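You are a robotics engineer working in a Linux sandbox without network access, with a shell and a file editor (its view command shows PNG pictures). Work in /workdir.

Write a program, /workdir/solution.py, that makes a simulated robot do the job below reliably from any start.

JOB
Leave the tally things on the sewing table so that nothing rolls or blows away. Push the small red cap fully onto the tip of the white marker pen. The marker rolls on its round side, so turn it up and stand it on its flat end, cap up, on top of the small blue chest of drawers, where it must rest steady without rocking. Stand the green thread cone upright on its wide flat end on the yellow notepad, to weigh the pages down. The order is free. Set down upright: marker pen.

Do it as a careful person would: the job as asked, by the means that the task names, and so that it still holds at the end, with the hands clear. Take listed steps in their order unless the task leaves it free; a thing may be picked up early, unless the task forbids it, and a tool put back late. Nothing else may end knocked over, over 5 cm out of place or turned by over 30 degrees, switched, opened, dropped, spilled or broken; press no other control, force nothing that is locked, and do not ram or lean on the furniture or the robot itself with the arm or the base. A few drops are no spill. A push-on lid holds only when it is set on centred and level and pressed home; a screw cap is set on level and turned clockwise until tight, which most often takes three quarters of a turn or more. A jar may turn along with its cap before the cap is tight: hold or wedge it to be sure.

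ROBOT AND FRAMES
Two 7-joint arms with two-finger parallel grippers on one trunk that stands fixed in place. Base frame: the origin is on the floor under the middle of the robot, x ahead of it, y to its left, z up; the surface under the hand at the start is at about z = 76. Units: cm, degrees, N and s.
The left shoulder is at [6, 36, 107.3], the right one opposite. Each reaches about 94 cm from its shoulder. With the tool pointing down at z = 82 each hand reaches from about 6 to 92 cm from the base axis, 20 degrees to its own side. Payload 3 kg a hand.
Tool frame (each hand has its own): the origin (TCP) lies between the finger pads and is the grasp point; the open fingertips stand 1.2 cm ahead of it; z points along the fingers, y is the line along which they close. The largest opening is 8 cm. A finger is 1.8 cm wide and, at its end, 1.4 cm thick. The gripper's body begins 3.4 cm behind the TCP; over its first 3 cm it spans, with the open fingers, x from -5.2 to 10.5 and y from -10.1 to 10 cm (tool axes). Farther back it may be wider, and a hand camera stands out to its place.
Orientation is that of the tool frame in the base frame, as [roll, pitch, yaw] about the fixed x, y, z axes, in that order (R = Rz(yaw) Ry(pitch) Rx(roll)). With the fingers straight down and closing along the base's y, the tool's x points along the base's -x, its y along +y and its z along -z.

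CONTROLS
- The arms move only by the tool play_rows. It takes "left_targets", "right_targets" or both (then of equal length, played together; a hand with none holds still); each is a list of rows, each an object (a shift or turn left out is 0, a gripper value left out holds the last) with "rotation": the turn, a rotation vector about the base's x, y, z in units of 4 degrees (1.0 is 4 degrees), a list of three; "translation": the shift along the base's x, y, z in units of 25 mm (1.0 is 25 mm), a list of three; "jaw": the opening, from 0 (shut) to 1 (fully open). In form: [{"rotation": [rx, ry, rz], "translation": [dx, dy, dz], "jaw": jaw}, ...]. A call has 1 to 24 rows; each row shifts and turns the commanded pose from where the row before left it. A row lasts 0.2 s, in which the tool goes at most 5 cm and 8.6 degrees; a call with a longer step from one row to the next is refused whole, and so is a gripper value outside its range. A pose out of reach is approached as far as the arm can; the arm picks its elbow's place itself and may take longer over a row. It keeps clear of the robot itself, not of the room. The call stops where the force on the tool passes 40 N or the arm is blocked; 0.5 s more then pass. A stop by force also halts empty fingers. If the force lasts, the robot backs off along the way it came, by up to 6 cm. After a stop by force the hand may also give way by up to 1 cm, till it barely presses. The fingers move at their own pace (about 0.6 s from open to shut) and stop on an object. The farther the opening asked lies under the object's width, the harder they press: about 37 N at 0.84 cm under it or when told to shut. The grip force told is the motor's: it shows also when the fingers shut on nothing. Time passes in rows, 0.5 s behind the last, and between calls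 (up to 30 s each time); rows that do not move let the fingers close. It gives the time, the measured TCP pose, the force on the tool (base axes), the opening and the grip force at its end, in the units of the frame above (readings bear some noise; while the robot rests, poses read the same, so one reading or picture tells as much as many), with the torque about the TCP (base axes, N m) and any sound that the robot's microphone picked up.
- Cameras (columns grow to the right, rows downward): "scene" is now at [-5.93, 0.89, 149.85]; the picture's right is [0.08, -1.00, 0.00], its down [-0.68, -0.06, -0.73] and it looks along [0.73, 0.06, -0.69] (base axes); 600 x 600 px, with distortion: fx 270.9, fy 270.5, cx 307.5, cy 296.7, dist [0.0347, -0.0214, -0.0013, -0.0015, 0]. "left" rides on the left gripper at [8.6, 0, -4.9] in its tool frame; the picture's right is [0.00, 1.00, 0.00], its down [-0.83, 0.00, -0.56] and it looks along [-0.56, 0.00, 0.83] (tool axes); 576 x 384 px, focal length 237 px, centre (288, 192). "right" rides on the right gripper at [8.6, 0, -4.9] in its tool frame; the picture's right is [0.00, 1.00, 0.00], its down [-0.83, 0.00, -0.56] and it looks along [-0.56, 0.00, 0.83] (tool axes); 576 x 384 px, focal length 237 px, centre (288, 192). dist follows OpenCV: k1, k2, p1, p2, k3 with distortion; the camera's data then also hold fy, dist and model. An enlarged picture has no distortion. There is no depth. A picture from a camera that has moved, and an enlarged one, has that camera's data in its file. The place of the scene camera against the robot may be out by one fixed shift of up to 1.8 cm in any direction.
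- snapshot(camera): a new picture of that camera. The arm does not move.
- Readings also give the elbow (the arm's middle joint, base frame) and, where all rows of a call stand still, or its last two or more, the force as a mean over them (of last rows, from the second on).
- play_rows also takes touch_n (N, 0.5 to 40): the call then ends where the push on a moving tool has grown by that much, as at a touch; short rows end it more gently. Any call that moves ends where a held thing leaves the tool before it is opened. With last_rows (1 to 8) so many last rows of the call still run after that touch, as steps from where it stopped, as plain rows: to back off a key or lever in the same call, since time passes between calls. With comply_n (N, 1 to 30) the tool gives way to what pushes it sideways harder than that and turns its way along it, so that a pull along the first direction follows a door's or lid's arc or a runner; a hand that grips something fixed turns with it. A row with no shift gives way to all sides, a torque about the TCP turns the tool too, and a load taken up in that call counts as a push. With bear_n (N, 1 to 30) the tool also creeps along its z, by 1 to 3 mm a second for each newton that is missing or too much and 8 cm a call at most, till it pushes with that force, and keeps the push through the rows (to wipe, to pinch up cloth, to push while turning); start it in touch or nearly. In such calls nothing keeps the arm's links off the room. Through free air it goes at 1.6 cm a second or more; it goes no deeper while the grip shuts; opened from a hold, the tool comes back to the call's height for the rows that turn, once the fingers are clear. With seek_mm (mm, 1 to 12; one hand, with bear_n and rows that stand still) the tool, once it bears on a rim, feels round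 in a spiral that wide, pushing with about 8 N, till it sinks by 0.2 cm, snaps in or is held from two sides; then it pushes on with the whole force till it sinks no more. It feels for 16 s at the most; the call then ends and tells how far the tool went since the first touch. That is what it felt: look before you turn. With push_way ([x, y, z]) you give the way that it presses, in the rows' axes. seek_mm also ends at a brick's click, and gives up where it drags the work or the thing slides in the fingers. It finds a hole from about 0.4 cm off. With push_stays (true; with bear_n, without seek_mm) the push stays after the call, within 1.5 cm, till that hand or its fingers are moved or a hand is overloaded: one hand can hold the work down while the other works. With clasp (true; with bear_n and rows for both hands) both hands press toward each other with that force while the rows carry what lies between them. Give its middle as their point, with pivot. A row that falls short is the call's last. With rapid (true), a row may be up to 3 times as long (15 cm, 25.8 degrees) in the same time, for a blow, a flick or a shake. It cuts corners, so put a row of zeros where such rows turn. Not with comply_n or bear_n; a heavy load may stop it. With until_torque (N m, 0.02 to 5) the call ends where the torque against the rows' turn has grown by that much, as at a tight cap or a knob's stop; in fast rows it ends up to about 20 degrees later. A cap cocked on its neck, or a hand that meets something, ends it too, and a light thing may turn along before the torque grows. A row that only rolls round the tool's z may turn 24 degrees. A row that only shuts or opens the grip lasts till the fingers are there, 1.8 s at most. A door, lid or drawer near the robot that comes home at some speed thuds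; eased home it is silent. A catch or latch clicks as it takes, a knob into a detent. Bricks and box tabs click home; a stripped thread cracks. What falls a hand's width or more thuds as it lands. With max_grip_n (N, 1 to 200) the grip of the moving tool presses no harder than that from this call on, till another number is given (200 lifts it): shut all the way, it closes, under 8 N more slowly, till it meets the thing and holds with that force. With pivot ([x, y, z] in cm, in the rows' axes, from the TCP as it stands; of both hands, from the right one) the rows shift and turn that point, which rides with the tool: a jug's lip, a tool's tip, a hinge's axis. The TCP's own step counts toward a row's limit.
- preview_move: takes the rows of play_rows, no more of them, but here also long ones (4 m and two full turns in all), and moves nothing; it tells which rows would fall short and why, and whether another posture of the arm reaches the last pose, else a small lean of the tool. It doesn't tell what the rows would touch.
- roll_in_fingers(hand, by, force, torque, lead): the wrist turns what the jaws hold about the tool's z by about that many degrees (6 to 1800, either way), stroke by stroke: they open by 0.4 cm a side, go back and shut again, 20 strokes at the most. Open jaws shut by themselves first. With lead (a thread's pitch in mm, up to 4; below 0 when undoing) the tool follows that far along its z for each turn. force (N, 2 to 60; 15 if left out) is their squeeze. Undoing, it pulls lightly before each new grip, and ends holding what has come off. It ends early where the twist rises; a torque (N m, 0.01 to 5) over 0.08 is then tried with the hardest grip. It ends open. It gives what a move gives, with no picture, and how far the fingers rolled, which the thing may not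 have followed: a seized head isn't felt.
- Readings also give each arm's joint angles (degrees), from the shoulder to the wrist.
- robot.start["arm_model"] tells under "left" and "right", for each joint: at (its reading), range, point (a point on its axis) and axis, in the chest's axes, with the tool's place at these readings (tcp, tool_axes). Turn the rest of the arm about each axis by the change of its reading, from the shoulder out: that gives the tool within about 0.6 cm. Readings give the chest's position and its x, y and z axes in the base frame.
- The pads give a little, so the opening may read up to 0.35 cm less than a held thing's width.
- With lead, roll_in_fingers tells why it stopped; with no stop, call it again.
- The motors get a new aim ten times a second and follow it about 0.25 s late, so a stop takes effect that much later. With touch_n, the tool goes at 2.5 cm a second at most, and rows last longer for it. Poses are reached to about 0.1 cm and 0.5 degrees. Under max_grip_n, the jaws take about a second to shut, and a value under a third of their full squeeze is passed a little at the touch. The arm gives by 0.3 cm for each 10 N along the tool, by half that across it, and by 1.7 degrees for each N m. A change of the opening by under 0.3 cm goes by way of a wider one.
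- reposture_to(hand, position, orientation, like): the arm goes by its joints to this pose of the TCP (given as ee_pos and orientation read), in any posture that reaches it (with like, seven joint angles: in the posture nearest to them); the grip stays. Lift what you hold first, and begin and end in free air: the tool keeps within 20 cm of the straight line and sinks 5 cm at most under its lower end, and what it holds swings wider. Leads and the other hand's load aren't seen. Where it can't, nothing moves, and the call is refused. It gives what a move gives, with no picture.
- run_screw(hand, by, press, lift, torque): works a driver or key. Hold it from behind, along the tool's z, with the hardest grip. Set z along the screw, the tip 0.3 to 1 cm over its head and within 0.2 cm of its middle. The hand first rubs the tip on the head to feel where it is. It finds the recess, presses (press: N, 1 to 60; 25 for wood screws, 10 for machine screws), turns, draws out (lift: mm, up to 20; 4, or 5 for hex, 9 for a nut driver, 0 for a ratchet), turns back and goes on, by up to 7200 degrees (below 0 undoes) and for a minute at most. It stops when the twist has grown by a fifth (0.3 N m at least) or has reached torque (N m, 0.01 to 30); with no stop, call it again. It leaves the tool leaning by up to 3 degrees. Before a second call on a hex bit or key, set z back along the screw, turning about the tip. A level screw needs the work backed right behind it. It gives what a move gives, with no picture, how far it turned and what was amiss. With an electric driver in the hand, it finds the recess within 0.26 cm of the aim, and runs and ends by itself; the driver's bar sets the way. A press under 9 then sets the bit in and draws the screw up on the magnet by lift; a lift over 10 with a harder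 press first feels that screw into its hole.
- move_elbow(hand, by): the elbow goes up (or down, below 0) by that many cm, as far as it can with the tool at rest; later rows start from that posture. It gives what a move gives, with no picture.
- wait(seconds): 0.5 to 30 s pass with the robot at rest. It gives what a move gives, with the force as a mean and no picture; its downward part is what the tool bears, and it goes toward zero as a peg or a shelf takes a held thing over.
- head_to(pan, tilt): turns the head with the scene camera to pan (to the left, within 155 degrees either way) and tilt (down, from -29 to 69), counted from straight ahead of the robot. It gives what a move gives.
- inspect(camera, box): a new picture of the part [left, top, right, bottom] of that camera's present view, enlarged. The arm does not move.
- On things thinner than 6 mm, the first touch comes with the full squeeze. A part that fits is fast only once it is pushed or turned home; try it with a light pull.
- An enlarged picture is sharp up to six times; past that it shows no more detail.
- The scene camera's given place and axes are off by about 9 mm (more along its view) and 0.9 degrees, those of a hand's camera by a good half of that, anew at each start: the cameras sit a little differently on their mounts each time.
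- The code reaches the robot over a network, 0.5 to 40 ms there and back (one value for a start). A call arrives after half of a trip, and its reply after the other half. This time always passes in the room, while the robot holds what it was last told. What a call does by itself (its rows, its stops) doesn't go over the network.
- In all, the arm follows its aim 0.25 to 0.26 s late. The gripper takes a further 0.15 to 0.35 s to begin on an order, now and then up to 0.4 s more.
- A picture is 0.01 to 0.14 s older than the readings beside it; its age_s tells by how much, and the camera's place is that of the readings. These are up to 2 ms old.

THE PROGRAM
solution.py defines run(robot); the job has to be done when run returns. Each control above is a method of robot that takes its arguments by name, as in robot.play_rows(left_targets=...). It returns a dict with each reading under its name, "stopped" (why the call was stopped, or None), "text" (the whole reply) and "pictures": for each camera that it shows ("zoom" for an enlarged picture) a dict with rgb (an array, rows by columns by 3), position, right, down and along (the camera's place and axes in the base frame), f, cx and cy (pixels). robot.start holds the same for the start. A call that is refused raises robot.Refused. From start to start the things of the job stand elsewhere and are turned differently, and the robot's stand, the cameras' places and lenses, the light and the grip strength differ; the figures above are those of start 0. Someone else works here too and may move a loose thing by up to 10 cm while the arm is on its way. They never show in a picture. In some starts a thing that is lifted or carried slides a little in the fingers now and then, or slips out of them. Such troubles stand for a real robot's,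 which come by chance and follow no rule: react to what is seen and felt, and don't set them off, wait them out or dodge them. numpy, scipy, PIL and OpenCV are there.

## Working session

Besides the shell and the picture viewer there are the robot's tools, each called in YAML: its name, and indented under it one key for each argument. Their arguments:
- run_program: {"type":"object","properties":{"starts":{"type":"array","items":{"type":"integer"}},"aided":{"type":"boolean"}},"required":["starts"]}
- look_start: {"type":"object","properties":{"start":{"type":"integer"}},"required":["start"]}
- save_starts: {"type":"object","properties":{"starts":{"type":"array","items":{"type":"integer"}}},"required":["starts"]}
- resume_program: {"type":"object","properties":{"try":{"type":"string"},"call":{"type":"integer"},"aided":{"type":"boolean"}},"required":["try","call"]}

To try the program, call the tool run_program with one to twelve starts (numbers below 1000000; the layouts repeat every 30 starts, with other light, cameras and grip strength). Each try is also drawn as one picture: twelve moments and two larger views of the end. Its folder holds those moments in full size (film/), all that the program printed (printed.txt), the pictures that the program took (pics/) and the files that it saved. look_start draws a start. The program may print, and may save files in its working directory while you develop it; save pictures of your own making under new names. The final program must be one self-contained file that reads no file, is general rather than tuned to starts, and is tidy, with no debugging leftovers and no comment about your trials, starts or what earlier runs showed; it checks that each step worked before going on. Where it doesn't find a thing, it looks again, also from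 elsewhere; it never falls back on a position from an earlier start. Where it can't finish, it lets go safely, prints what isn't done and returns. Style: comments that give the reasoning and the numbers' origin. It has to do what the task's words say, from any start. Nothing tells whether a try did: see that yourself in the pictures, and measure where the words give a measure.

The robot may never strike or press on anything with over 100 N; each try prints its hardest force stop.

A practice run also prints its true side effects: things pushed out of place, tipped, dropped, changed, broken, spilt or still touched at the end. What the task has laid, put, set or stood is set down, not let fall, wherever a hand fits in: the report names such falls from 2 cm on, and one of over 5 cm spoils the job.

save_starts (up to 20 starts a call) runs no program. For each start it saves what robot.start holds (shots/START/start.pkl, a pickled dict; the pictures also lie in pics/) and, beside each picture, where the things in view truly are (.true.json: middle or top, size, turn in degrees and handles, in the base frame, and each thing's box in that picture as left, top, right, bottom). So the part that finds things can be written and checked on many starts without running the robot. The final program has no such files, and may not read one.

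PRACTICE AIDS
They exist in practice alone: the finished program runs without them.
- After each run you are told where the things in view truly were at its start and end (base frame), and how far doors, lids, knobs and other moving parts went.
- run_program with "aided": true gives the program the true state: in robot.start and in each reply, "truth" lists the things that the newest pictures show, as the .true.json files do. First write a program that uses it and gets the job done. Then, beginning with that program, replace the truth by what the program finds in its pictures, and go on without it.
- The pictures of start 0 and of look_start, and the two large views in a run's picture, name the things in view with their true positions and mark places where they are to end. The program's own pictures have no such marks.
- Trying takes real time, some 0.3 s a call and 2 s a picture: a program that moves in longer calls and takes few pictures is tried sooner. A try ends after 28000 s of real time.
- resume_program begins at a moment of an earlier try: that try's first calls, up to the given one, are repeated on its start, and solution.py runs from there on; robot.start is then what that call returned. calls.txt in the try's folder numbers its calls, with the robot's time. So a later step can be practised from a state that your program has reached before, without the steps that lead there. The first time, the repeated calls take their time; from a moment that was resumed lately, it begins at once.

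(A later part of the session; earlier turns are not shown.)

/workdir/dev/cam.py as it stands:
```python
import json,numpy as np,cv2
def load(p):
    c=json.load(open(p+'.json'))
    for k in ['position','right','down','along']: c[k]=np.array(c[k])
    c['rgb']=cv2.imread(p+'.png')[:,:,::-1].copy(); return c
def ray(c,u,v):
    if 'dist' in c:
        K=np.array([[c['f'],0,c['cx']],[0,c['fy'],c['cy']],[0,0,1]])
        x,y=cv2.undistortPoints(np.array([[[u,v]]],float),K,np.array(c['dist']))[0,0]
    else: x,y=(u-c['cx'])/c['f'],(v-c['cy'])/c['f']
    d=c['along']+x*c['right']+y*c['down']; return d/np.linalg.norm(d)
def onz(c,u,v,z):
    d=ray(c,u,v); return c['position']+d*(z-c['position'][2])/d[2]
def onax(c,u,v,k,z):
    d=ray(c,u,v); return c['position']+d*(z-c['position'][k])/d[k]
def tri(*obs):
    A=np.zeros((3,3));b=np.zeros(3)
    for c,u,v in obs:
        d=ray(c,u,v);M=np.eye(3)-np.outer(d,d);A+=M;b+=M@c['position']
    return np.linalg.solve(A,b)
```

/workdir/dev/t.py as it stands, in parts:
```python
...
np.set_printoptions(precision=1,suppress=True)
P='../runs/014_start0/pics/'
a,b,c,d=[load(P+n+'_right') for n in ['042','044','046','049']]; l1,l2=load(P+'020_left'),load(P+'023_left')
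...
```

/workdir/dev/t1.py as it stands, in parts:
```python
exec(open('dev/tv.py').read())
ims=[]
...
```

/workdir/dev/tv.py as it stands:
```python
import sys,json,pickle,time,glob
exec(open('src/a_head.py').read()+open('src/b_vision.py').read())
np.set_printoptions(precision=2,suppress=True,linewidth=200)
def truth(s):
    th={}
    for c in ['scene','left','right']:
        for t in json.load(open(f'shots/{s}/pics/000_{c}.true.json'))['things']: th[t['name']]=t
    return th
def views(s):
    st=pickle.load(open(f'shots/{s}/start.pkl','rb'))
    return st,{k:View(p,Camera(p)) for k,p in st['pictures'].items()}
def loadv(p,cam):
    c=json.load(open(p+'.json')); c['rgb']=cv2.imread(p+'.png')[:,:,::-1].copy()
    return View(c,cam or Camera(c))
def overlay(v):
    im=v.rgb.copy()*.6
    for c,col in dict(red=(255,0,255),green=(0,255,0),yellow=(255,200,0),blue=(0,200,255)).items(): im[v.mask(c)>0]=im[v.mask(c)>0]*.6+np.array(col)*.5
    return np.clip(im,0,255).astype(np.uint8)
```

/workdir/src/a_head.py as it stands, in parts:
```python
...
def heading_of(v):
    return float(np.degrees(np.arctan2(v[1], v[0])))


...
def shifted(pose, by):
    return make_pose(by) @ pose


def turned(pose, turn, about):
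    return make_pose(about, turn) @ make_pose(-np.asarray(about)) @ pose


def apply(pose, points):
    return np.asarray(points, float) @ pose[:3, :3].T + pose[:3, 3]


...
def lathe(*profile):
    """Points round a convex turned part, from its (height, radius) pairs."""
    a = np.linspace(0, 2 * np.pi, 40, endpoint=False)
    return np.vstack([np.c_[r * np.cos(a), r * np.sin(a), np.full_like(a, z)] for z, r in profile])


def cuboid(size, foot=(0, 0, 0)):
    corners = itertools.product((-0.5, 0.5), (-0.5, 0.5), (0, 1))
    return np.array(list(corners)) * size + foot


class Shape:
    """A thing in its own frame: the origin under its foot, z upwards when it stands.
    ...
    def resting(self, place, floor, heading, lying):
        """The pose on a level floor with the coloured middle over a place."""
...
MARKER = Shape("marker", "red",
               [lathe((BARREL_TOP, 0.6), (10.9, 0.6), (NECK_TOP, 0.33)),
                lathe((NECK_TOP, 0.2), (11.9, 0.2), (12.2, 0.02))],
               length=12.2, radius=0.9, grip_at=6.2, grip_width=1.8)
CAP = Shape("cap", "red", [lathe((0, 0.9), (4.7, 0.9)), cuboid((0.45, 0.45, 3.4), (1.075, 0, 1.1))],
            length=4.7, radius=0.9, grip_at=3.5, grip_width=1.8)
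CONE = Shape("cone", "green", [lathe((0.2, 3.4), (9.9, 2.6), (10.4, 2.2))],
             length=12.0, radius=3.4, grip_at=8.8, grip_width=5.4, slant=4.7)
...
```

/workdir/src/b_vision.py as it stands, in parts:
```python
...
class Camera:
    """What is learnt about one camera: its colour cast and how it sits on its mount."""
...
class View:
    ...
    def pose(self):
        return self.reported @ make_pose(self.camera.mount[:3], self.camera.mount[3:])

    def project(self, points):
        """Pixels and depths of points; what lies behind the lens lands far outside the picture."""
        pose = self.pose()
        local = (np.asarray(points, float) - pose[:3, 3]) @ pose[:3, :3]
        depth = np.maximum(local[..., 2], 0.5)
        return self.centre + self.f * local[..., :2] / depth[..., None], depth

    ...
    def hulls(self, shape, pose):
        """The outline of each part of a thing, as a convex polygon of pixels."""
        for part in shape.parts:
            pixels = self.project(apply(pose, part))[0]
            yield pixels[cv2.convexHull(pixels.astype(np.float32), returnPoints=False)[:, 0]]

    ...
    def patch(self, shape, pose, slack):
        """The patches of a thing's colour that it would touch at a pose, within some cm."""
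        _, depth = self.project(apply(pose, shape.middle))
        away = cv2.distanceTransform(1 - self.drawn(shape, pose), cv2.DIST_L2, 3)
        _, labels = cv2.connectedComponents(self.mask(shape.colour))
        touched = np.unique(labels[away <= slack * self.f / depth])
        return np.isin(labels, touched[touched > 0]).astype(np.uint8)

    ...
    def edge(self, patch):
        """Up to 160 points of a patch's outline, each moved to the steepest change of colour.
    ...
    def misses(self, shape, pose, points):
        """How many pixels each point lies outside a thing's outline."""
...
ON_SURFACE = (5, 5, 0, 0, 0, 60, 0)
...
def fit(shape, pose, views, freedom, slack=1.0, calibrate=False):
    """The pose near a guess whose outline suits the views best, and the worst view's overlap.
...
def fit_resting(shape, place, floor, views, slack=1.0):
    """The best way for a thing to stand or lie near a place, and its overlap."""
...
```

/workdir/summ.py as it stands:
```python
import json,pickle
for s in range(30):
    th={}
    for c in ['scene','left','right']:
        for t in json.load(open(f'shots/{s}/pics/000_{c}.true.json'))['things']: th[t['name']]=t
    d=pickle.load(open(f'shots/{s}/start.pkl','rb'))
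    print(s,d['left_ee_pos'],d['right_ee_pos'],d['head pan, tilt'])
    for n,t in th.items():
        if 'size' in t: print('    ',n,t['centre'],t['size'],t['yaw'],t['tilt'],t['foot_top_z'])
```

View /workdir/pics/m.png

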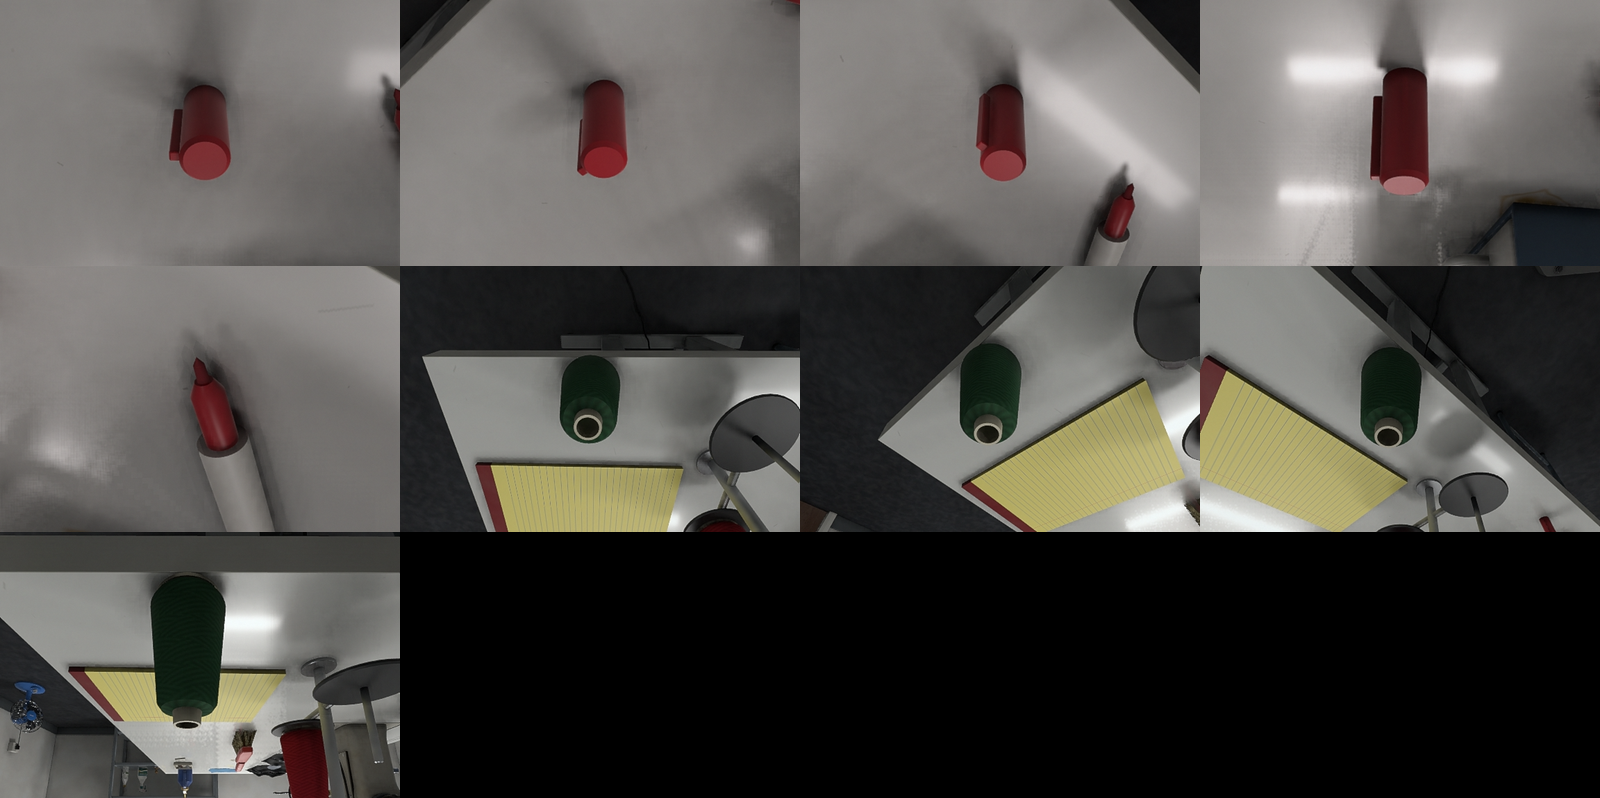

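```bash
cd /workdir && cat > dev/t2.py <<'E'
exec(open('dev/tv.py').read())
def camera(run,h):
    c=json.load(open(f'{run}/pics/000_{h}.json')); c['rgb']=cv2.imread(f'{run}/pics/000_{h}.png')[:,:,::-1].copy(); return Camera(c)
def show(v,shape,pose,k=3,half=110):
    c=v.project(apply(pose,shape.middle))[0]
    im=cv2.resize(np.clip(v.rgb*1.6,0,255).astype(np.uint8),None,fx=k,fy=k,interpolation=cv2.INTER_CUBIC)
    for h in v.hulls(shape,pose): cv2.polylines(im,[np.rint(((h+.5)*k-.5)*16).astype(np.int32)],True,(0,255,255),1,shift=4)
    for p in v.edge(v.patch(shape,pose,0.2)): cv2.circle(im,tuple(np.rint(((p+.5)*k-.5)*16).astype(int).tolist()),16,(255,255,0),-1,shift=4)
    return cv2.resize(cv2.getRectSubPix(im,(2*half*k,2*half*k),tuple((c*k).tolist())),(450,450),interpolation=cv2.INTER_AREA)
if __name__=='__main__':
  R='runs/014_start0'
  L=camera(R,'left'); Rr=camera(R,'right')
  V=[loadv(f'{R}/pics/{n:03d}_zoom',L) for n in (3,6,10,13)]
  t=time.time(); p,s=fit_resting(CAP,(58.5,15),76,V[:1]); print('cap1',p[:3,3],heading_of(p[:3,0]),p[2,2],s,time.time()-t)
  t=time.time(); p,s=fit(CAP,p,V,ON_SURFACE); print('cap',p[:3,3],heading_of(p[:3,0]),s,time.time()-t)
  t=time.time(); p,s=fit(CAP,p,V,ON_SURFACE,calibrate=True); print('cap cal',p[:3,3],heading_of(p[:3,0]),s,L.mount,time.time()-t)
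  ims=[show(v,CAP,p) for v in V]
  v=loadv(f'{R}/pics/016_zoom',L)
  t=time.time(); p,s=fit_resting(MARKER,(58.5,23),76,[v]); print('marker',apply(p,(0,0,6.1)),heading_of(p[:3,2]),s,time.time()-t)
  ims.append(show(v,MARKER,p))
  V=[loadv(f'{R}/pics/{n:03d}_zoom',Rr) for n in (27,31,34,38)]
  t=time.time(); p,s=fit_resting(CONE,(55,-26),76,V[:1]); print('cone1',p[:3,3],p[2,2],s,time.time()-t)
  t=time.time(); p,s=fit(CONE,p,V,ON_SURFACE,calibrate=True); print('cone cal',p[:3,3],s,Rr.mount,time.time()-t)
  ims+=[show(v,CONE,p,half=130) for v in V[1:]]
  cv2.imwrite('pics/m.png',np.vstack([np.hstack(ims[:4]),np.hstack(ims[4:])])[:,:,::-1])
E
python3 dev/t2.py
```

```text
cap1 [57.83 14.92 76.  ] -97.94273818362983 0.9999999999999999 0.9018610897927859 2.997645616531372
cap [57.84 14.91 76.  ] -66.08712435981258 0.8101819628119717 0.4584503173828125
cap cal [58.02 14.94 76.  ] -93.49898188654268 0.9495039571954075 [ 0.09  0.14 -0.71 -0.58 -0.2  -0.27] 0.7112064361572266
marker [62.03 25.7  76.9 ] -146.08753999489633 0.9461290869049636 0.8146765232086182
cone1 [ 55.07 -27.31  76.  ] 0.9999999999999999 0.7530051217727606 0.9294257164001465
cone cal [ 54.83 -26.3   76.  ] 0.7738747448705554 [ 0.85 -0.19 -0.52 -0.05  0.36  0.05] 0.4344446659088135
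```

View /workdir/pics/m.png

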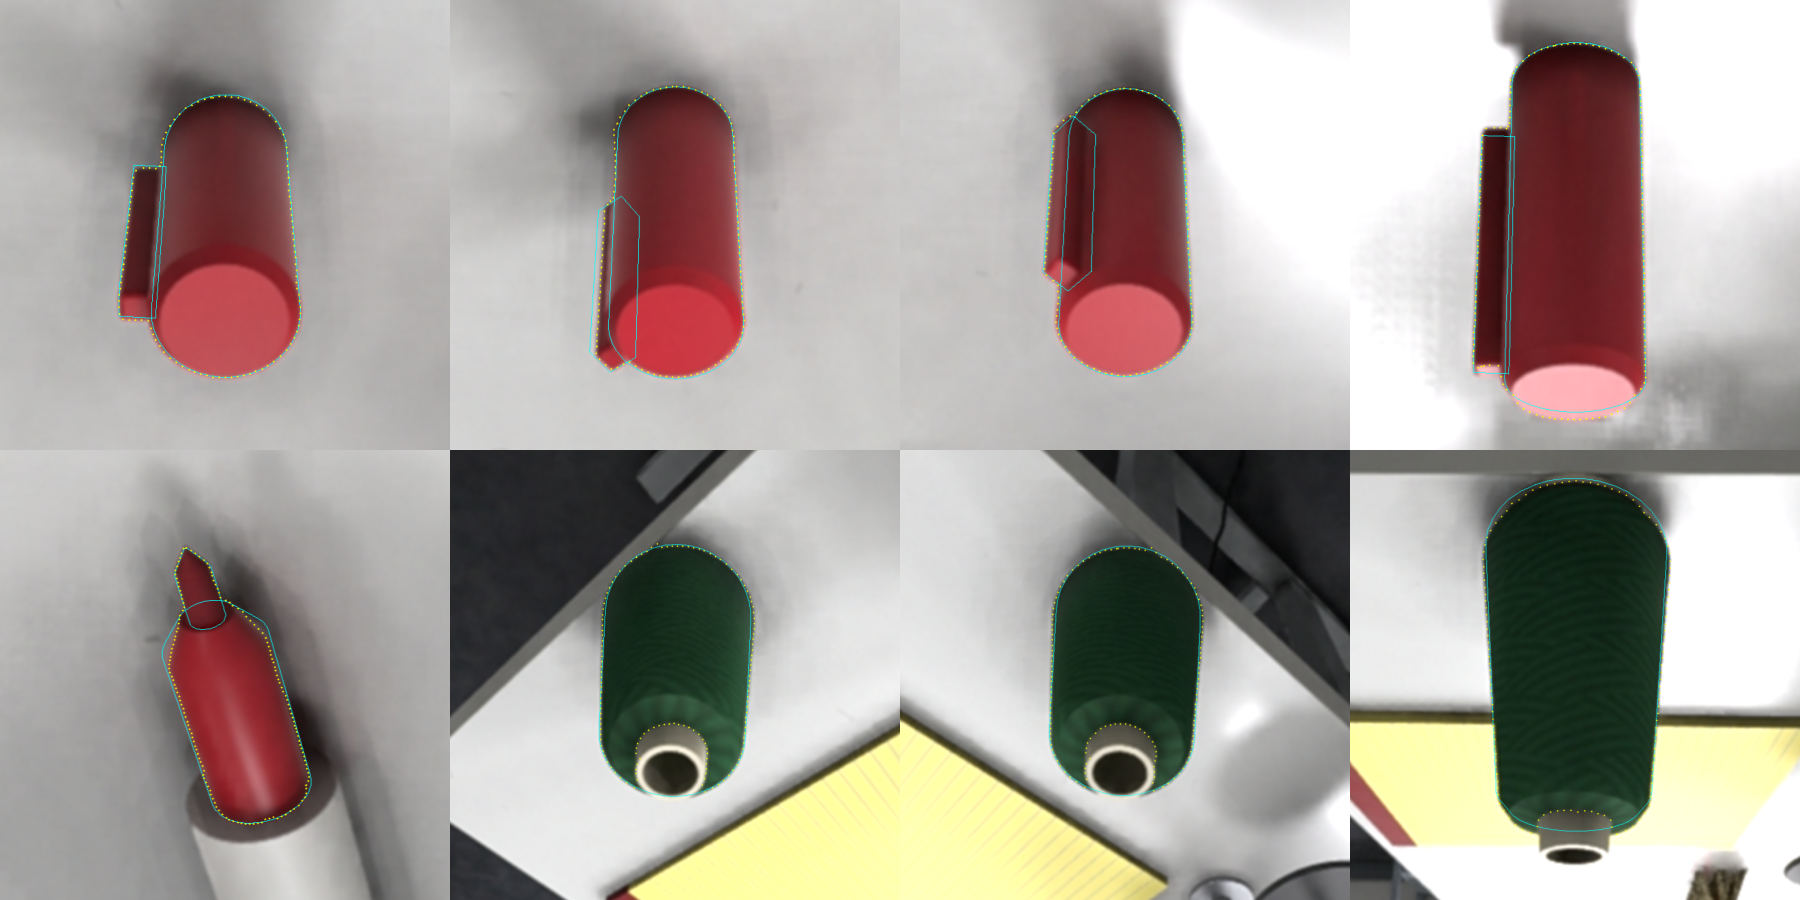

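```bash
cd /workdir && cat > dev/t3.py <<'E'
exec(open('dev/t2.py').read().split("if __name__")[0])
R='runs/014_start0'
L=camera(R,'left'); Rr=camera(R,'right')
def joint(mk,p0,shape,pose,V,free,cal=True):
    E=[v.edge(v.patch(shape,pose,.3)) for v in V]; n=len(p0)
    def un(x):
        sh=mk(*x[:n]); ch=np.zeros(6); ch[free]=x[n:n+len(free)]
        if cal: V[0].camera.mount=x[-6:].copy()
        return sh,shifted(turned(pose,ch[3:],pose[:3,3]),ch[:3])
    def res(x):
        sh,P=un(x); m=np.concatenate([v.misses(sh,P,e) for v,e in zip(V,E)])
        return np.r_[np.sign(m)*np.sqrt(np.log1p(m**2)),(x[:n]-p0)*2,x[-6:]*cal/.35]
    r=least_squares(res,np.r_[p0,np.zeros(len(free)),V[0].camera.mount])
    print(np.round(r.x[:n],3).tolist(),r.x[n:],np.sqrt(np.mean(r.fun**2))); return un(r.x)
V=[loadv(f'{R}/pics/{n:03d}_zoom',L) for n in (3,6,10,13)]
p,s=fit(CAP,CAP.resting((58,14.9),76,-90,False),V,ON_SURFACE,calibrate=True)
sh,P=joint(lambda r,h,h2,r2,w,o,c0,c1:Shape('cap','red',[lathe((0,r),(h2,r),(h,r2)),cuboid((o-.8,w,c1-c0),((o+.8)/2,0,c0))]),np.array([.9,4.7,4.4,.75,.35,1.3,1.1,4.4]),CAP,p,V,[0,1,5])
print(P[:3,3],heading_of(P[:3,0])); ims=[show(v,sh,P) for v in V]
v=loadv(f'{R}/pics/016_zoom',L)
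p,s=fit(MARKER,MARKER.resting((58.5,23),76,214,True),[v],ON_SURFACE)
sh,P=joint(lambda b,r,h1,h2,r2,rn,h3:Shape('m','red',[lathe((b,r),(h1,r),(h2,r2)),lathe((h2,rn),(h3,rn),(12.2,.02))]),np.array([8.7,.55,10.8,11.27,.25,.2,11.9]),MARKER,p,[v],[0,1,5],False)
print(apply(P,(0,0,6.1)),heading_of(P[:3,2])); ims.append(show(v,sh,P))
V=[loadv(f'{R}/pics/{n:03d}_zoom',Rr) for n in (27,31,34,38)]
p,s=fit(CONE,CONE.resting((54.9,-26.2),76,0,False),V,ON_SURFACE,calibrate=True)
sh,P=joint(lambda h0,r0,h1,r1,h2,r2,h3,r3:Shape('c','green',[lathe((h0,r0),(h1,r1),(h2,r2),(h3,r3))]),np.array([.3,3.,1.,3.4,9.9,2.6,10.5,2.]),CONE,p,V,[0,1])
print(P[:3,3]); ims+=[show(v,sh,P,half=130) for v in V[1:]]
cv2.imwrite('pics/m.png',np.vstack([np.hstack(ims[:4]),np.hstack(ims[4:])])[:,:,::-1])
E
python3 dev/t3.py; ls runs/00[5678]_start0/pics | grep -v json | tr '\n' ' '
```

```text
[0.895, 4.75, 4.488, 0.7, 0.315, 1.24, 0.821, 4.332] [-0.01  0.    3.87  0.11 -0.   -0.15 -0.57 -0.18 -0.48] 0.2860653362307726
[58.01 14.95 76.  ] -89.65377617119893
[8.766, 0.557, 10.754, 11.335, 0.293, 0.186, 11.916] [-0.05  0.21  1.06  0.11 -0.   -0.15 -0.57 -0.18 -0.48] 0.39067718268633356
[61.87 25.85 76.9 ] -145.83337755970163
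[0.385, 2.953, 1.212, 3.378, 9.889, 2.477, 10.287, 2.433] [ 0.02 -0.    0.78  0.01  0.23  0.39  0.48 -0.11] 0.9102790854974168
[ 54.85 -26.3   76.  ]
runs/005_start0/pics: 000_left.png 000_right.png 000_scene.png 009_left.png 013_left.png 018_left.png 019_zoom.png 023_left.png 026_left.png 038_left.png 040_left.png 043_left.png  runs/006_start0/pics: 044_left.png 050_left.png 051_zoom.png 061_left.png 062_zoom.png 063_zoom.png 065_left.png  runs/007_start0/pics: 056_zoom.png 065_zoom.png 073_zoom.png 082_zoom.png 090_zoom.png 099_zoom.png 107_zoom.png 115_zoom.png 121_zoom.png  runs/008_start0/pics: 070_zoom.png 085_zoom.png 086_zoom.png 
```

```bash
cd /workdir && cat dev/t.py | head -50; for r in 011 012 013; do ls runs/${r}_start0 | tr '\n' ' '; done; echo; head -c 3000 runs/013_start0/printed.txt; python3 - <<'E'
import pickle,numpy as np
np.set_printoptions(precision=2,suppress=True,linewidth=200)
st=pickle.load(open('shots/0/start.pkl','rb'))
print([k for k in st])
m=st['arm_model']['left']
for k in m: print(k,np.array(m[k]))
E
```

```text
from cam import *
import pickle
np.set_printoptions(precision=1,suppress=True)
P='../runs/014_start0/pics/'
a,b,c,d=[load(P+n+'_right') for n in ['042','044','046','049']]; l1,l2=load(P+'020_left'),load(P+'023_left')
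print('pole top',tri((a,316,96),(b,255,127)),'bar near',tri((a,383,86),(b,314,137),(c,138,258)),'far',tri((a,257,75),(b,210,86)))
print('pin top',onax(l2,55,140,1,-9),'pole base',onz(l1,122,99,76.3),onz(l2,106,87,76.3))
for n,uv in dict(wheel_top=(218,196),wheel_bot=(220,152),box1=(241,229),box2=(296,229),col_foot=(240,80),col=(245,150),arm_top=(300,205),spin=(351,233),head=(415,230)).items(): print(n,onax(l1,*uv,1,14.5),onax(l1,*uv,1,19))
for n,uv in dict(wheel_top=(246,197),box1=(262,219),box2=(296,219)).items(): print(n,onax(l2,*uv,1,14.5))
T=np.array([42,10,108])
print('side'); 
for n,uv in dict(tip=(277,55),blk1=(242,103),blk2=(258,128),h1=(264,97),h2=(291,97),cam1=(341,107),cam2=(350,120),cam3=(334,129),cam4=(326,115),l7=(253,145),l7b=(305,145),top=(277,245),l6=(256,215)).items(): print(n,onax(c,*uv,1,10)-T,end='; ')
print('\nfront')
for n,uv in dict(f1=(240,60),f2=(251,60),f3=(235,85),b1=(211,97),b2=(346,97),b3=(218,145),b4=(343,150),blk=(267,105),blk2=(290,133),c=(224,165),l7=(257,175),l7b=(305,175)).items(): print(n,onax(d,*uv,1,10)-T,end='; ')
z=load(P+'038_zoom'); print()
for n,uv in dict(baseL=(217,107),baseR=(324,107),topL=(225,245),topR=(316,245),tubeL=(250,275),tubeR=(290,275)).items(): print(n,onax(z,*uv,0,54.9),end='; ')
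L=load('../start0/pics/000_left');R=load('../start0/pics/000_right')
print('\ncorners',onz(L,320,84,76),onz(R,68,64,76),onz(L,303,300,76),onz(l2,429,163,76))
print('pad',[onz(R,*uv,76.8) for uv in [(129,171),(143,172),(326,177)]])
# colours
def proj(c,X):
    d=np.array(X)-c['position'];z=d@c['along'];return int(c['cx']+c['f']*(d@c['right'])/z),int(c['cy']+c['f']*(d@c['down'])/z)
for s in [0,1,3,6,8,13,16,19,25,28]:
    c=pickle.load(open(f'../shots/{s}/start.pkl','rb'))['pictures']['left']; th={t['name']:t for t in json.load(open(f'../shots/{s}/pics/000_left.true.json'))['things']}
    cap=np.array(th['marker cap']['centre']); ch=np.array(th['small parts chest']['centre'])
    def px(X):
        u,v=proj(c,X); return np.median(c['rgb'][max(v-1,0):v+2,u-1:u+2].reshape(-1,3),0).astype(int)
    print(s,'table',px(cap+[-3,5,-2.3]),'floor',c['rgb'][5:15,380:400].mean((0,1)).astype(int),'cap',px(cap),'top',px(ch+[-3,3,6.1]),'side',px(ch+[-8,0,1]))
calls.txt film film.png pecks.npy printed.txt solution.py calls.txt film film.png printed.txt solution.py calls.txt film film.png pics printed.txt solution.py 
0 0 True [77.2, 28.2, 94.3] u0.05 v0.03 h0.35 t0|u0.14 v-0.03 h-0.04 t1|u0.13 v-0.06 h0.04 t1|u-0.31 v0.01 h0.01 t1|u-0.25 v0.03 h-0.19 t0|u-0.29 v-0.05 h-0.28 t3|u-0.25 v-0.00 h-0.48 t3|u-0.10 v-0.05 h-0.81 t1
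0.1 0 True [77.2, 28.4, 94.3] u0.08 v-0.11 h0.37 t0|u0.17 v0.05 h-0.04 t1|u0.15 v0.05 h0.06 t1|u-0.23 v0.09 h-0.00 t1|u-0.27 v0.08 h-0.17 t1|u-0.20 v0.09 h-0.30 t2|u-0.20 v0.16 h-0.49 t2|u-0.17 v0.06 h-0.83 t1
-0.1 0 True [77.3, 28.6, 94.3] u-0.05 v-0.09 h0.38 t0|u0.21 v0.06 h-0.05 t0|u0.22 v0.07 h0.04 t0|u-0.19 v0.07 h0.05 t2|u-0.19 v0.11 h-0.13 t1|u-0.19 v0.07 h-0.26 t1|u-0.18 v0.09 h-0.49 t1|u-0.02 v0.09 h-0.64 t0
0 0.08 True [77.5, 28.7, 94.3] u0.00 v-0.01 h0.41 t0|u0.07 v-0.02 h-0.03 t1|u0.07 v-0.01 h0.05 t0|u-0.26 v0.00 h0.06 t1|u-0.27 v0.00 h-0.15 t1|u-0.34 v-0.06 h-0.31 t1|u-0.29 v-0.06 h-0.43 t1|u-0.12 v-0.05 h-0.71 t2
0 -0.08 True [77.4, 28.7, 94.3] u-0.08 v-0.01 h0.38 t0|u0.20 v-0.03 h-0.05 t1|u0.21 v-0.15 h0.05 t1|u-0.23 v0.04 h-0.06 t1|u-0.23 v0.01 h-0.15 t2|u-0.20 v-0.01 h-0.33 t4|u-0.13 v-0.06 h-0.41 t4|u-0.10 v-0.02 h-0.77 t0
0.1 0.12 False [77.4, 28.7, 94.3] u-0.10 v-0.05 h0.37 t0|u0.20 v-0.02 h0.08 t1|u0.17 v-0.04 h0.18 t1|u-0.14 v-0.00 h0.19 t0|u-0.12 v-0.01 h0.16 t0|u-0.21 v0.02 h0.12 t0|u-0.16 v-0.01 h0.05 t0|u-0.02 v-0.04 h0.01 t0
-0.1 -0.12 False [77.4, 28.7, 94.3] u-0.03 v0.02 h0.40 t0|u0.06 v-0.02 h0.18 t0|u0.05 v0.00 h0.26 t0|u-0.35 v0.02 h0.30 t0|u-0.35 v0.02 h0.27 t0|u-0.29 v-0.04 h0.19 t0|u-0.24 v0.06 h0.08 t0|u-0.14 v0.01 h-0.00 t0
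0.2 0 True [77.3, 28.7, 94.3] u-0.18 v-0.00 h0.32 t0|u0.24 v0.02 h-0.02 t2|u0.15 v0.05 h0.01 t1|u-0.22 v0.02 h0.10 t0|u-0.20 v-0.09 h-0.21 t1|u-0.16 v0.06 h-0.34 t6|u-0.15 v0.03 h-0.49 t4|u-0.07 v-0.02 h-0.80 t1
0 0 True [77.4, 28.8, 94.3] u-0.09 v0.05 h0.30 t0|u0.14 v-0.05 h-0.12 t2|u0.13 v-0.06 h-0.01 t4|u-0.18 v-0.03 h-0.00 t5|u-0.25 v-0.02 h-0.19 t6|u-0.32 v0.01 h-0.42 t8|u-0.20 v-0.00 h-0.64 t6|u-0.06 v-0.04 h-0.92 t1
0 0 True [77.5, 28.8, 94.3] u-0.00 v0.07 h0.40 t0|u0.20 v-0.05 h-0.05 t1|u0.20 v-0.05 h-0.05 t1|u-0.27 v-0.04 h-0.01 t2|u-0.26 v-0.06 h-0.14 t1|u-0.29 v-0.10 h-0.29 t1|u-0.15 v0.01 h-0.48 t2|u-0.06 v0.03 h-0.73 t1
touch u-0.07 v-0.09 h-2.36 t1 [-0.7, 0.0, -0.2] [] [94.3, 99.5]
down u-0.06 v-0.09 h-2.37 t1 [0.5, 0.5, 2.7] [] [94.3, 99.5]
down u-0.07 v-0.07 h-2.39 t1 [0.2, 0.1, 5.1] [] [94.3, 99.4]
down u-0.08 v-0.09 h-2.40 t1 [0.0, 0.7, 6.5] [] [94.3, 99.4]
down u-0.14 v-0.12 h-2.44 t1 [1.0, -0.1, 9.6] [] [94.3, 99.4]
down u-0.10 v-0.13 h-2.50 t1 [0.2, 0.7, 10.0] ['heard: snap'] [94.3, 99.3]
down u-0.12 v-0.14 h-2.50 t1 [0.3, 1.5, 13.3] [] [94.3, 99.3]
down u-0.14 v-0.17 h-2.50 t1 [-1.5, 0.6, 14.6] [] [94.3, 99.3]
down u-0.14 v-0.17 h-2.53 t1 [-0.6, 0.2, 17.5] [] [94.3, 99.3]
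down u-0.13 v-0.16 h-2.53 t1 [-0.5, -0.1, 17.5] [] [94.3, 99.3]
down u-0.17 v-0.15 h-2.53 t1 [-0.7, 0.4, 20.7] [] [94.3, 99.3]
down u-0.16 v-0.16 h-2.53 t1 [-0.8, 0.3, 22.6] [] [94.3, 99.3]
down u-0.18 v-0.18 h-2.54 t1 [-0.4, 0.2, 23.9] [] [94.3, 99.3]
down u-0.19 v-0.20 h-2.54 t1 [-0.9, 1.1, ['stopped', 'text', 'time', 'left_ee_pos', 'left_orientation', 'left_force', 'left_wrist_torque', 'left_opening', 'left_grip_force', 'left_joint angles', 'left_elbow', 'right_ee_pos', 'right_orientation', 'right_force', 'right_wrist_torque', 'right_opening', 'right_grip_force', 'right_joint angles', 'right_elbow', 'chest position', 'chest axes', 'head pan, tilt', 'pictures', 'arm_model']
at [  2.    -8.55   3.74 132.79   0.67  55.75   5.29]
range [[-164.  164.]
 [ -99.   99.]
 [-164.  164.]
 [   6.  174.]
 [-164.  164.]
 [ -33.  179.]
 [-209.  119.]]
point [[ 6.   36.    0.  ]
 [ 6.   36.    0.  ]
 [ 1.3  36.16 31.25]
 [ 9.42 35.34 32.47]
 [45.64 31.88 17.68]
 [45.64 31.88 17.68]
 [54.4  31.06  6.98]]
axis [[ 0.    0.   -1.  ]
 [ 0.03  1.    0.  ]
 [ 0.15 -0.01 -0.99]
 [ 0.1   0.99  0.01]
 [-0.82  0.08  0.56]
 [ 0.09  1.    0.  ]
 [ 0.    0.    1.  ]]
slides [False False False False False False False]
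tcp [54.4  31.06 -3.02]
tool_axes [[-1.  0.  0.]
 [ 0.  1.  0.]
 [ 0.  0. -1.]]
```

```bash
cd /workdir && python3 summ.py 2>/dev/null | cut -c1-200 | head -34
```

```text
0 [54.42, 31.03, 104.29] [57.31, -20.1, 103.07] [4.9, 43.3]
     marker pen [61.9, 25.9, 76.9] [1.8, 1.8, 12.2] 124.0 90 [75.6, 78.1]
     small parts chest [79.3, 28.1, 82.1] [16.0, 18.0, 12.2] -99.0 0 [76.0, 88.2]
     green thread cone [54.9, -26.2, 82.0] [6.8, 6.8, 12.0] -90.0 0 [76.0, 88.0]
     tally pad [77.0, -28.2, 76.4] [21.0, 29.7, 0.8] 179.0 0 [76.0, 76.8]
     red thread cone [73.5, -9.0, 89.0] [6.8, 6.8, 12.0] 180.0 0 [83.0, 95.0]
     marker cap [58.0, 14.8, 78.3] [1.8, 2.2, 4.7] 180.0 0 [76.0, 80.7]
1 [60.07, 33.16, 103.03] [60.63, -29.08, 111.6] [8.1, 48.1]
     marker pen [61.9, 30.9, 76.9] [1.8, 1.8, 12.2] 124.0 90 [75.6, 78.1]
     small parts chest [78.5, 12.6, 82.1] [16.0, 18.0, 12.2] 126.0 0 [76.0, 88.2]
     green thread cone [55.0, -27.3, 82.0] [6.8, 6.8, 12.0] -87.0 0 [76.0, 88.0]
     tally pad [81.7, -22.1, 76.4] [21.0, 29.7, 0.8] -177.0 0 [76.0, 76.8]
     marker cap [58.0, 19.8, 78.3] [1.8, 2.2, 4.7] 180.0 0 [76.0, 80.7]
     red thread cone [73.5, -4.0, 89.0] [6.8, 6.8, 12.0] 180.0 0 [83.0, 95.0]
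2 [50.79, 18.26, 111.28] [56.32, -35.96, 103.3] [-13.3, 47.7]
     marker pen [66.9, 25.9, 76.9] [1.8, 1.8, 12.2] 124.0 90 [75.6, 78.1]
     small parts chest [83.1, 5.2, 82.1] [16.0, 18.0, 12.2] -179.0 0 [76.0, 88.2]
     green thread cone [62.7, -40.8, 82.0] [6.8, 6.8, 12.0] -163.0 0 [76.0, 88.0]
     tally pad [94.3, -33.2, 76.4] [21.0, 29.7, 0.8] -175.0 0 [76.0, 76.8]
     marker cap [63.0, 14.8, 78.3] [1.8, 2.2, 4.7] 180.0 0 [76.0, 80.7]
     red thread cone [78.5, -9.0, 89.0] [6.8, 6.8, 12.0] 180.0 0 [83.0, 95.0]
3 [47.03, 27.79, 107.12] [59.61, -18.24, 112.54] [6.7, 50.5]
     marker pen [61.9, 35.9, 76.9] [1.8, 1.8, 12.2] 124.0 90 [75.6, 78.1]
     small parts chest [79.4, 24.6, 82.1] [16.0, 18.0, 12.2] 80.0 0 [76.0, 88.2]
     green thread cone [59.2, -25.9, 82.0] [6.8, 6.8, 12.0] 170.0 0 [76.0, 88.0]
     tally pad [78.5, -18.4, 76.4] [21.0, 29.7, 0.8] 13.0 0 [76.0, 76.8]
     marker cap [58.0, 24.8, 78.3] [1.8, 2.2, 4.7] 180.0 0 [76.0, 80.7]
     red thread cone [73.5, 1.0, 89.0] [6.8, 6.8, 12.0] 180.0 0 [83.0, 95.0]
4 [56.27, 28.17, 105.17] [53.34, -20.76, 104.14] [2.9, 42.8]
     marker pen [61.8, 30.9, 76.9] [1.8, 1.8, 12.2] 124.0 90 [75.6, 78.1]
     small parts chest [81.9, 20.8, 82.1] [16.0, 18.0, 12.2] -95.0 0 [76.0, 88.2]
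     green thread cone [56.0, -16.7, 82.0] [6.8, 6.8, 12.0] 17.0 0 [76.0, 88.0]
     tally pad [75.3, -28.9, 76.4] [21.0, 29.7, 0.8] 5.0 0 [76.0, 76.8]
     marker cap [58.0, 19.8, 78.3] [1.8, 2.2, 4.7] -180.0 0 [76.0, 80.7]
```

```bash
cd /workdir && sed -n '18,200p' runs/013_start0/solution.py | tail -n +5; python3 - <<'E'
import pickle,numpy as np
exec(open('dev/tv.py').read())
for s in range(30):
    st=pickle.load(open(f'shots/{s}/start.pkl','rb')); t=truth(s)
    g=lambda n:(t[n]['centre'][:2],t[n]['yaw']) if n in t else None
    print(s,g('small parts chest'),g('green thread cone')[0],g('tally pad'),t['marker cap']['centre'][:2])
E
```

```text
    b=B(robot); st=robot.start
    R3=down(0,20); off=R3.T@np.array([0,.17,-3.52]); N=np.array([77.13,28.23,99.47]); u=np.array([-1.,0,0]); v=np.array([0,1.,0])
    def mouth():
        p,R=pose(b.r,'left'); return p+R@off
    def mv(d,dth,n,**kw):
        p,R=pose(b.r,'left')
        b.r=robot.play_rows(left_targets=[{'translation':list(np.array(d,float)/n/2.5),'rotation':list(-v*dth/n/4)}]*n,pivot=list(R@off),**kw)
    def pen(): return [t for t in b.r['truth'] if t['name']=='marker pen'][0]
    def rel():
        m=mouth()-N
        return f"u{m@u:.2f} v{m@v:.2f} h{m[2]:.2f} t{pen()['tilt']}"
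    Z=np.array([0,0,1.]); TH=17
    L=[(0,0),(.1,0),(-.1,0),(0,.08),(0,-.08),(.1,.12),(-.1,-.12),(.2,0),(0,0),(0,0),(0,0),(0,0)]
    for i,(du,dv) in enumerate(L):
        mv(N+1.4*Z-mouth(),0,4); b.r=robot.wait(seconds=1)
        N[:2]=pen()['centre'][:2]; N[:2]+=du*u[:2]+dv*v[:2]
        mv(N+1.4*Z-mouth(),0,4); mv(-1.0*Z,0,6,touch_n=1.5); out=[rel()]
        mv(N+.3*Z+.15*u-mouth(),TH,6)
        mv(-.6*Z,0,12,touch_n=1.5); out.append(rel())
        mv(.08*Z,0,1); out.append(rel())
        mv(-.4*u,0,4); out.append(rel())
        mv(-.5*Z,0,10,touch_n=1.5); out.append(rel())
        for k in range(3):
            mv(.03*Z+.05*u*k,-TH/3,3);  mv(-.3*Z,0,6,touch_n=1.5); out.append(rel())
        ok=mouth()[2]-N[2]<-.6
        print(du,dv,ok,pen()['centre'],'|'.join(out))
        d=N-mouth(); d[2]=0; mv(d,0,2)
        if ok and i>=9: break
        mv((N[2]+1.4-mouth()[2])*Z,0,8)
        b.go('left',None,R3)
    def say(tag):
        r=b.r; print(tag,rel(),r['left_force'],[l[:250] for l in r['text'].split('\n') if not l.startswith(('left_','right_','chest','head','time','left joints','right joints','stopped'))],[t['centre'][2] for t in r.get('truth',[]) if t['name'].startswith('marker')])
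    mv(-2.5*Z,0,24,touch_n=3); say('touch')
    for k in range(14):
        b.r=robot.play_rows(left_targets=[{'translation':[0,0,-.15/2.5]}]*1+[{}]*2); say('down')
        if b.r['stopped'] or b.r['left_force'][2]>30: break
    robot.inspect(camera='left',box=[216,125,360,221]); 
    b.r=robot.play_rows(left_targets=[{'translation':[0,0,.1]}]*8+[{}]*2); say('up')
0 ([79.3, 28.1], -99.0) [54.9, -26.2] ([77.0, -28.2], 179.0) [58.0, 14.8]
1 ([78.5, 12.6], 126.0) [55.0, -27.3] ([81.7, -22.1], -177.0) [58.0, 19.8]
2 ([83.1, 5.2], -179.0) [62.7, -40.8] ([94.3, -33.2], -175.0) [63.0, 14.8]
3 ([79.4, 24.6], 80.0) [59.2, -25.9] ([78.5, -18.4], 13.0) [58.0, 24.8]
4 ([81.9, 20.8], -95.0) [56.0, -16.7] ([75.3, -28.9], 5.0) [58.0, 19.8]
5 ([70.5, 8.1], -1.0) [60.0, -22.6] ([85.7, -32.7], 71.0) [58.0, 14.8]
6 ([82.9, 10.3], 5.0) [62.8, -33.6] ([86.7, -31.6], 180.0) [63.0, 14.8]
7 ([80.4, 26.8], -19.0) [55.3, -21.8] ([77.4, -36.1], 98.0) [58.0, 14.8]
8 ([75.6, 13.1], -67.0) [58.7, -22.5] ([78.3, -21.9], 174.0) [58.0, 19.8]
9 ([85.0, 15.0], -16.0) [63.2, -25.9] ([84.0, -24.2], 16.0) [63.0, 19.8]
10 ([83.9, 12.3], 8.0) [60.7, -22.1] ([91.4, -25.0], -81.0) [63.0, 19.8]
11 ([74.0, 19.0], 180.0) [55.8, -31.6] ([86.9, -19.5], -79.0) [58.0, 24.8]
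12 ([80.6, 34.7], 1.0) [57.7, -20.4] ([76.0, -22.6], -4.0) [58.0, 24.8]
13 ([76.8, 14.5], 175.0) [56.8, -30.4] ([81.9, -23.2], 7.0) [58.0, 19.8]
14 ([38.7, 61.9], -128.0) [58.3, 23.3] ([76.5, 42.9], -21.0) [23.5, 58.6]
15 ([86.1, 26.6], -106.0) [62.0, -15.0] ([81.4, -15.7], 162.0) [63.0, 24.8]
16 ([87.2, 23.1], 168.0) [63.6, -31.5] ([84.1, -18.6], 13.0) [63.0, 19.8]
17 ([76.6, 11.4], -14.0) [70.6, -32.1] ([92.9, -29.4], -93.0) [58.0, 19.8]
18 ([81.8, 18.2], -87.0) [59.0, -28.0] ([79.0, -21.3], 1.0) [58.0, 19.8]
19 ([71.9, 7.6], -105.0) [56.6, -20.9] ([78.5, -31.8], -160.0) [58.0, 14.8]
20 ([79.1, 14.9], 84.0) [56.1, -12.8] ([92.0, -22.2], -85.0) [58.0, 24.8]
21 ([79.3, 12.4], 120.0) [59.4, -34.6] ([81.4, -25.8], -86.0) [58.0, 19.8]
22 ([71.1, 12.9], 165.0) [57.4, -26.6] ([96.3, -30.5], 89.0) [58.0, 19.8]
23 ([82.0, 7.5], -53.0) [64.0, -31.4] ([85.9, -34.0], 87.0) [63.0, 14.8]
24 ([81.3, 24.4], 153.0) [57.0, -34.8] ([77.0, -24.8], -16.0) [58.0, 19.8]
25 ([85.1, 29.2], -170.0) [62.2, -28.8] ([83.0, -26.0], -90.0) [63.0, 19.8]
26 ([83.5, 15.7], 98.0) [61.6, -9.2] ([82.2, -23.4], -174.0) [63.0, 24.8]
27 ([78.4, 25.6], -90.0) [62.3, -14.0] ([79.9, -20.4], 3.0) [58.0, 19.8]
28 ([77.3, 14.7], -88.0) [55.8, -32.6] ([73.4, -26.1], -176.0) [58.0, 19.8]
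29 ([80.5, 18.0], -85.0) [57.0, -36.2] ([89.4, -31.9], -6.0) [58.0, 14.8]
```

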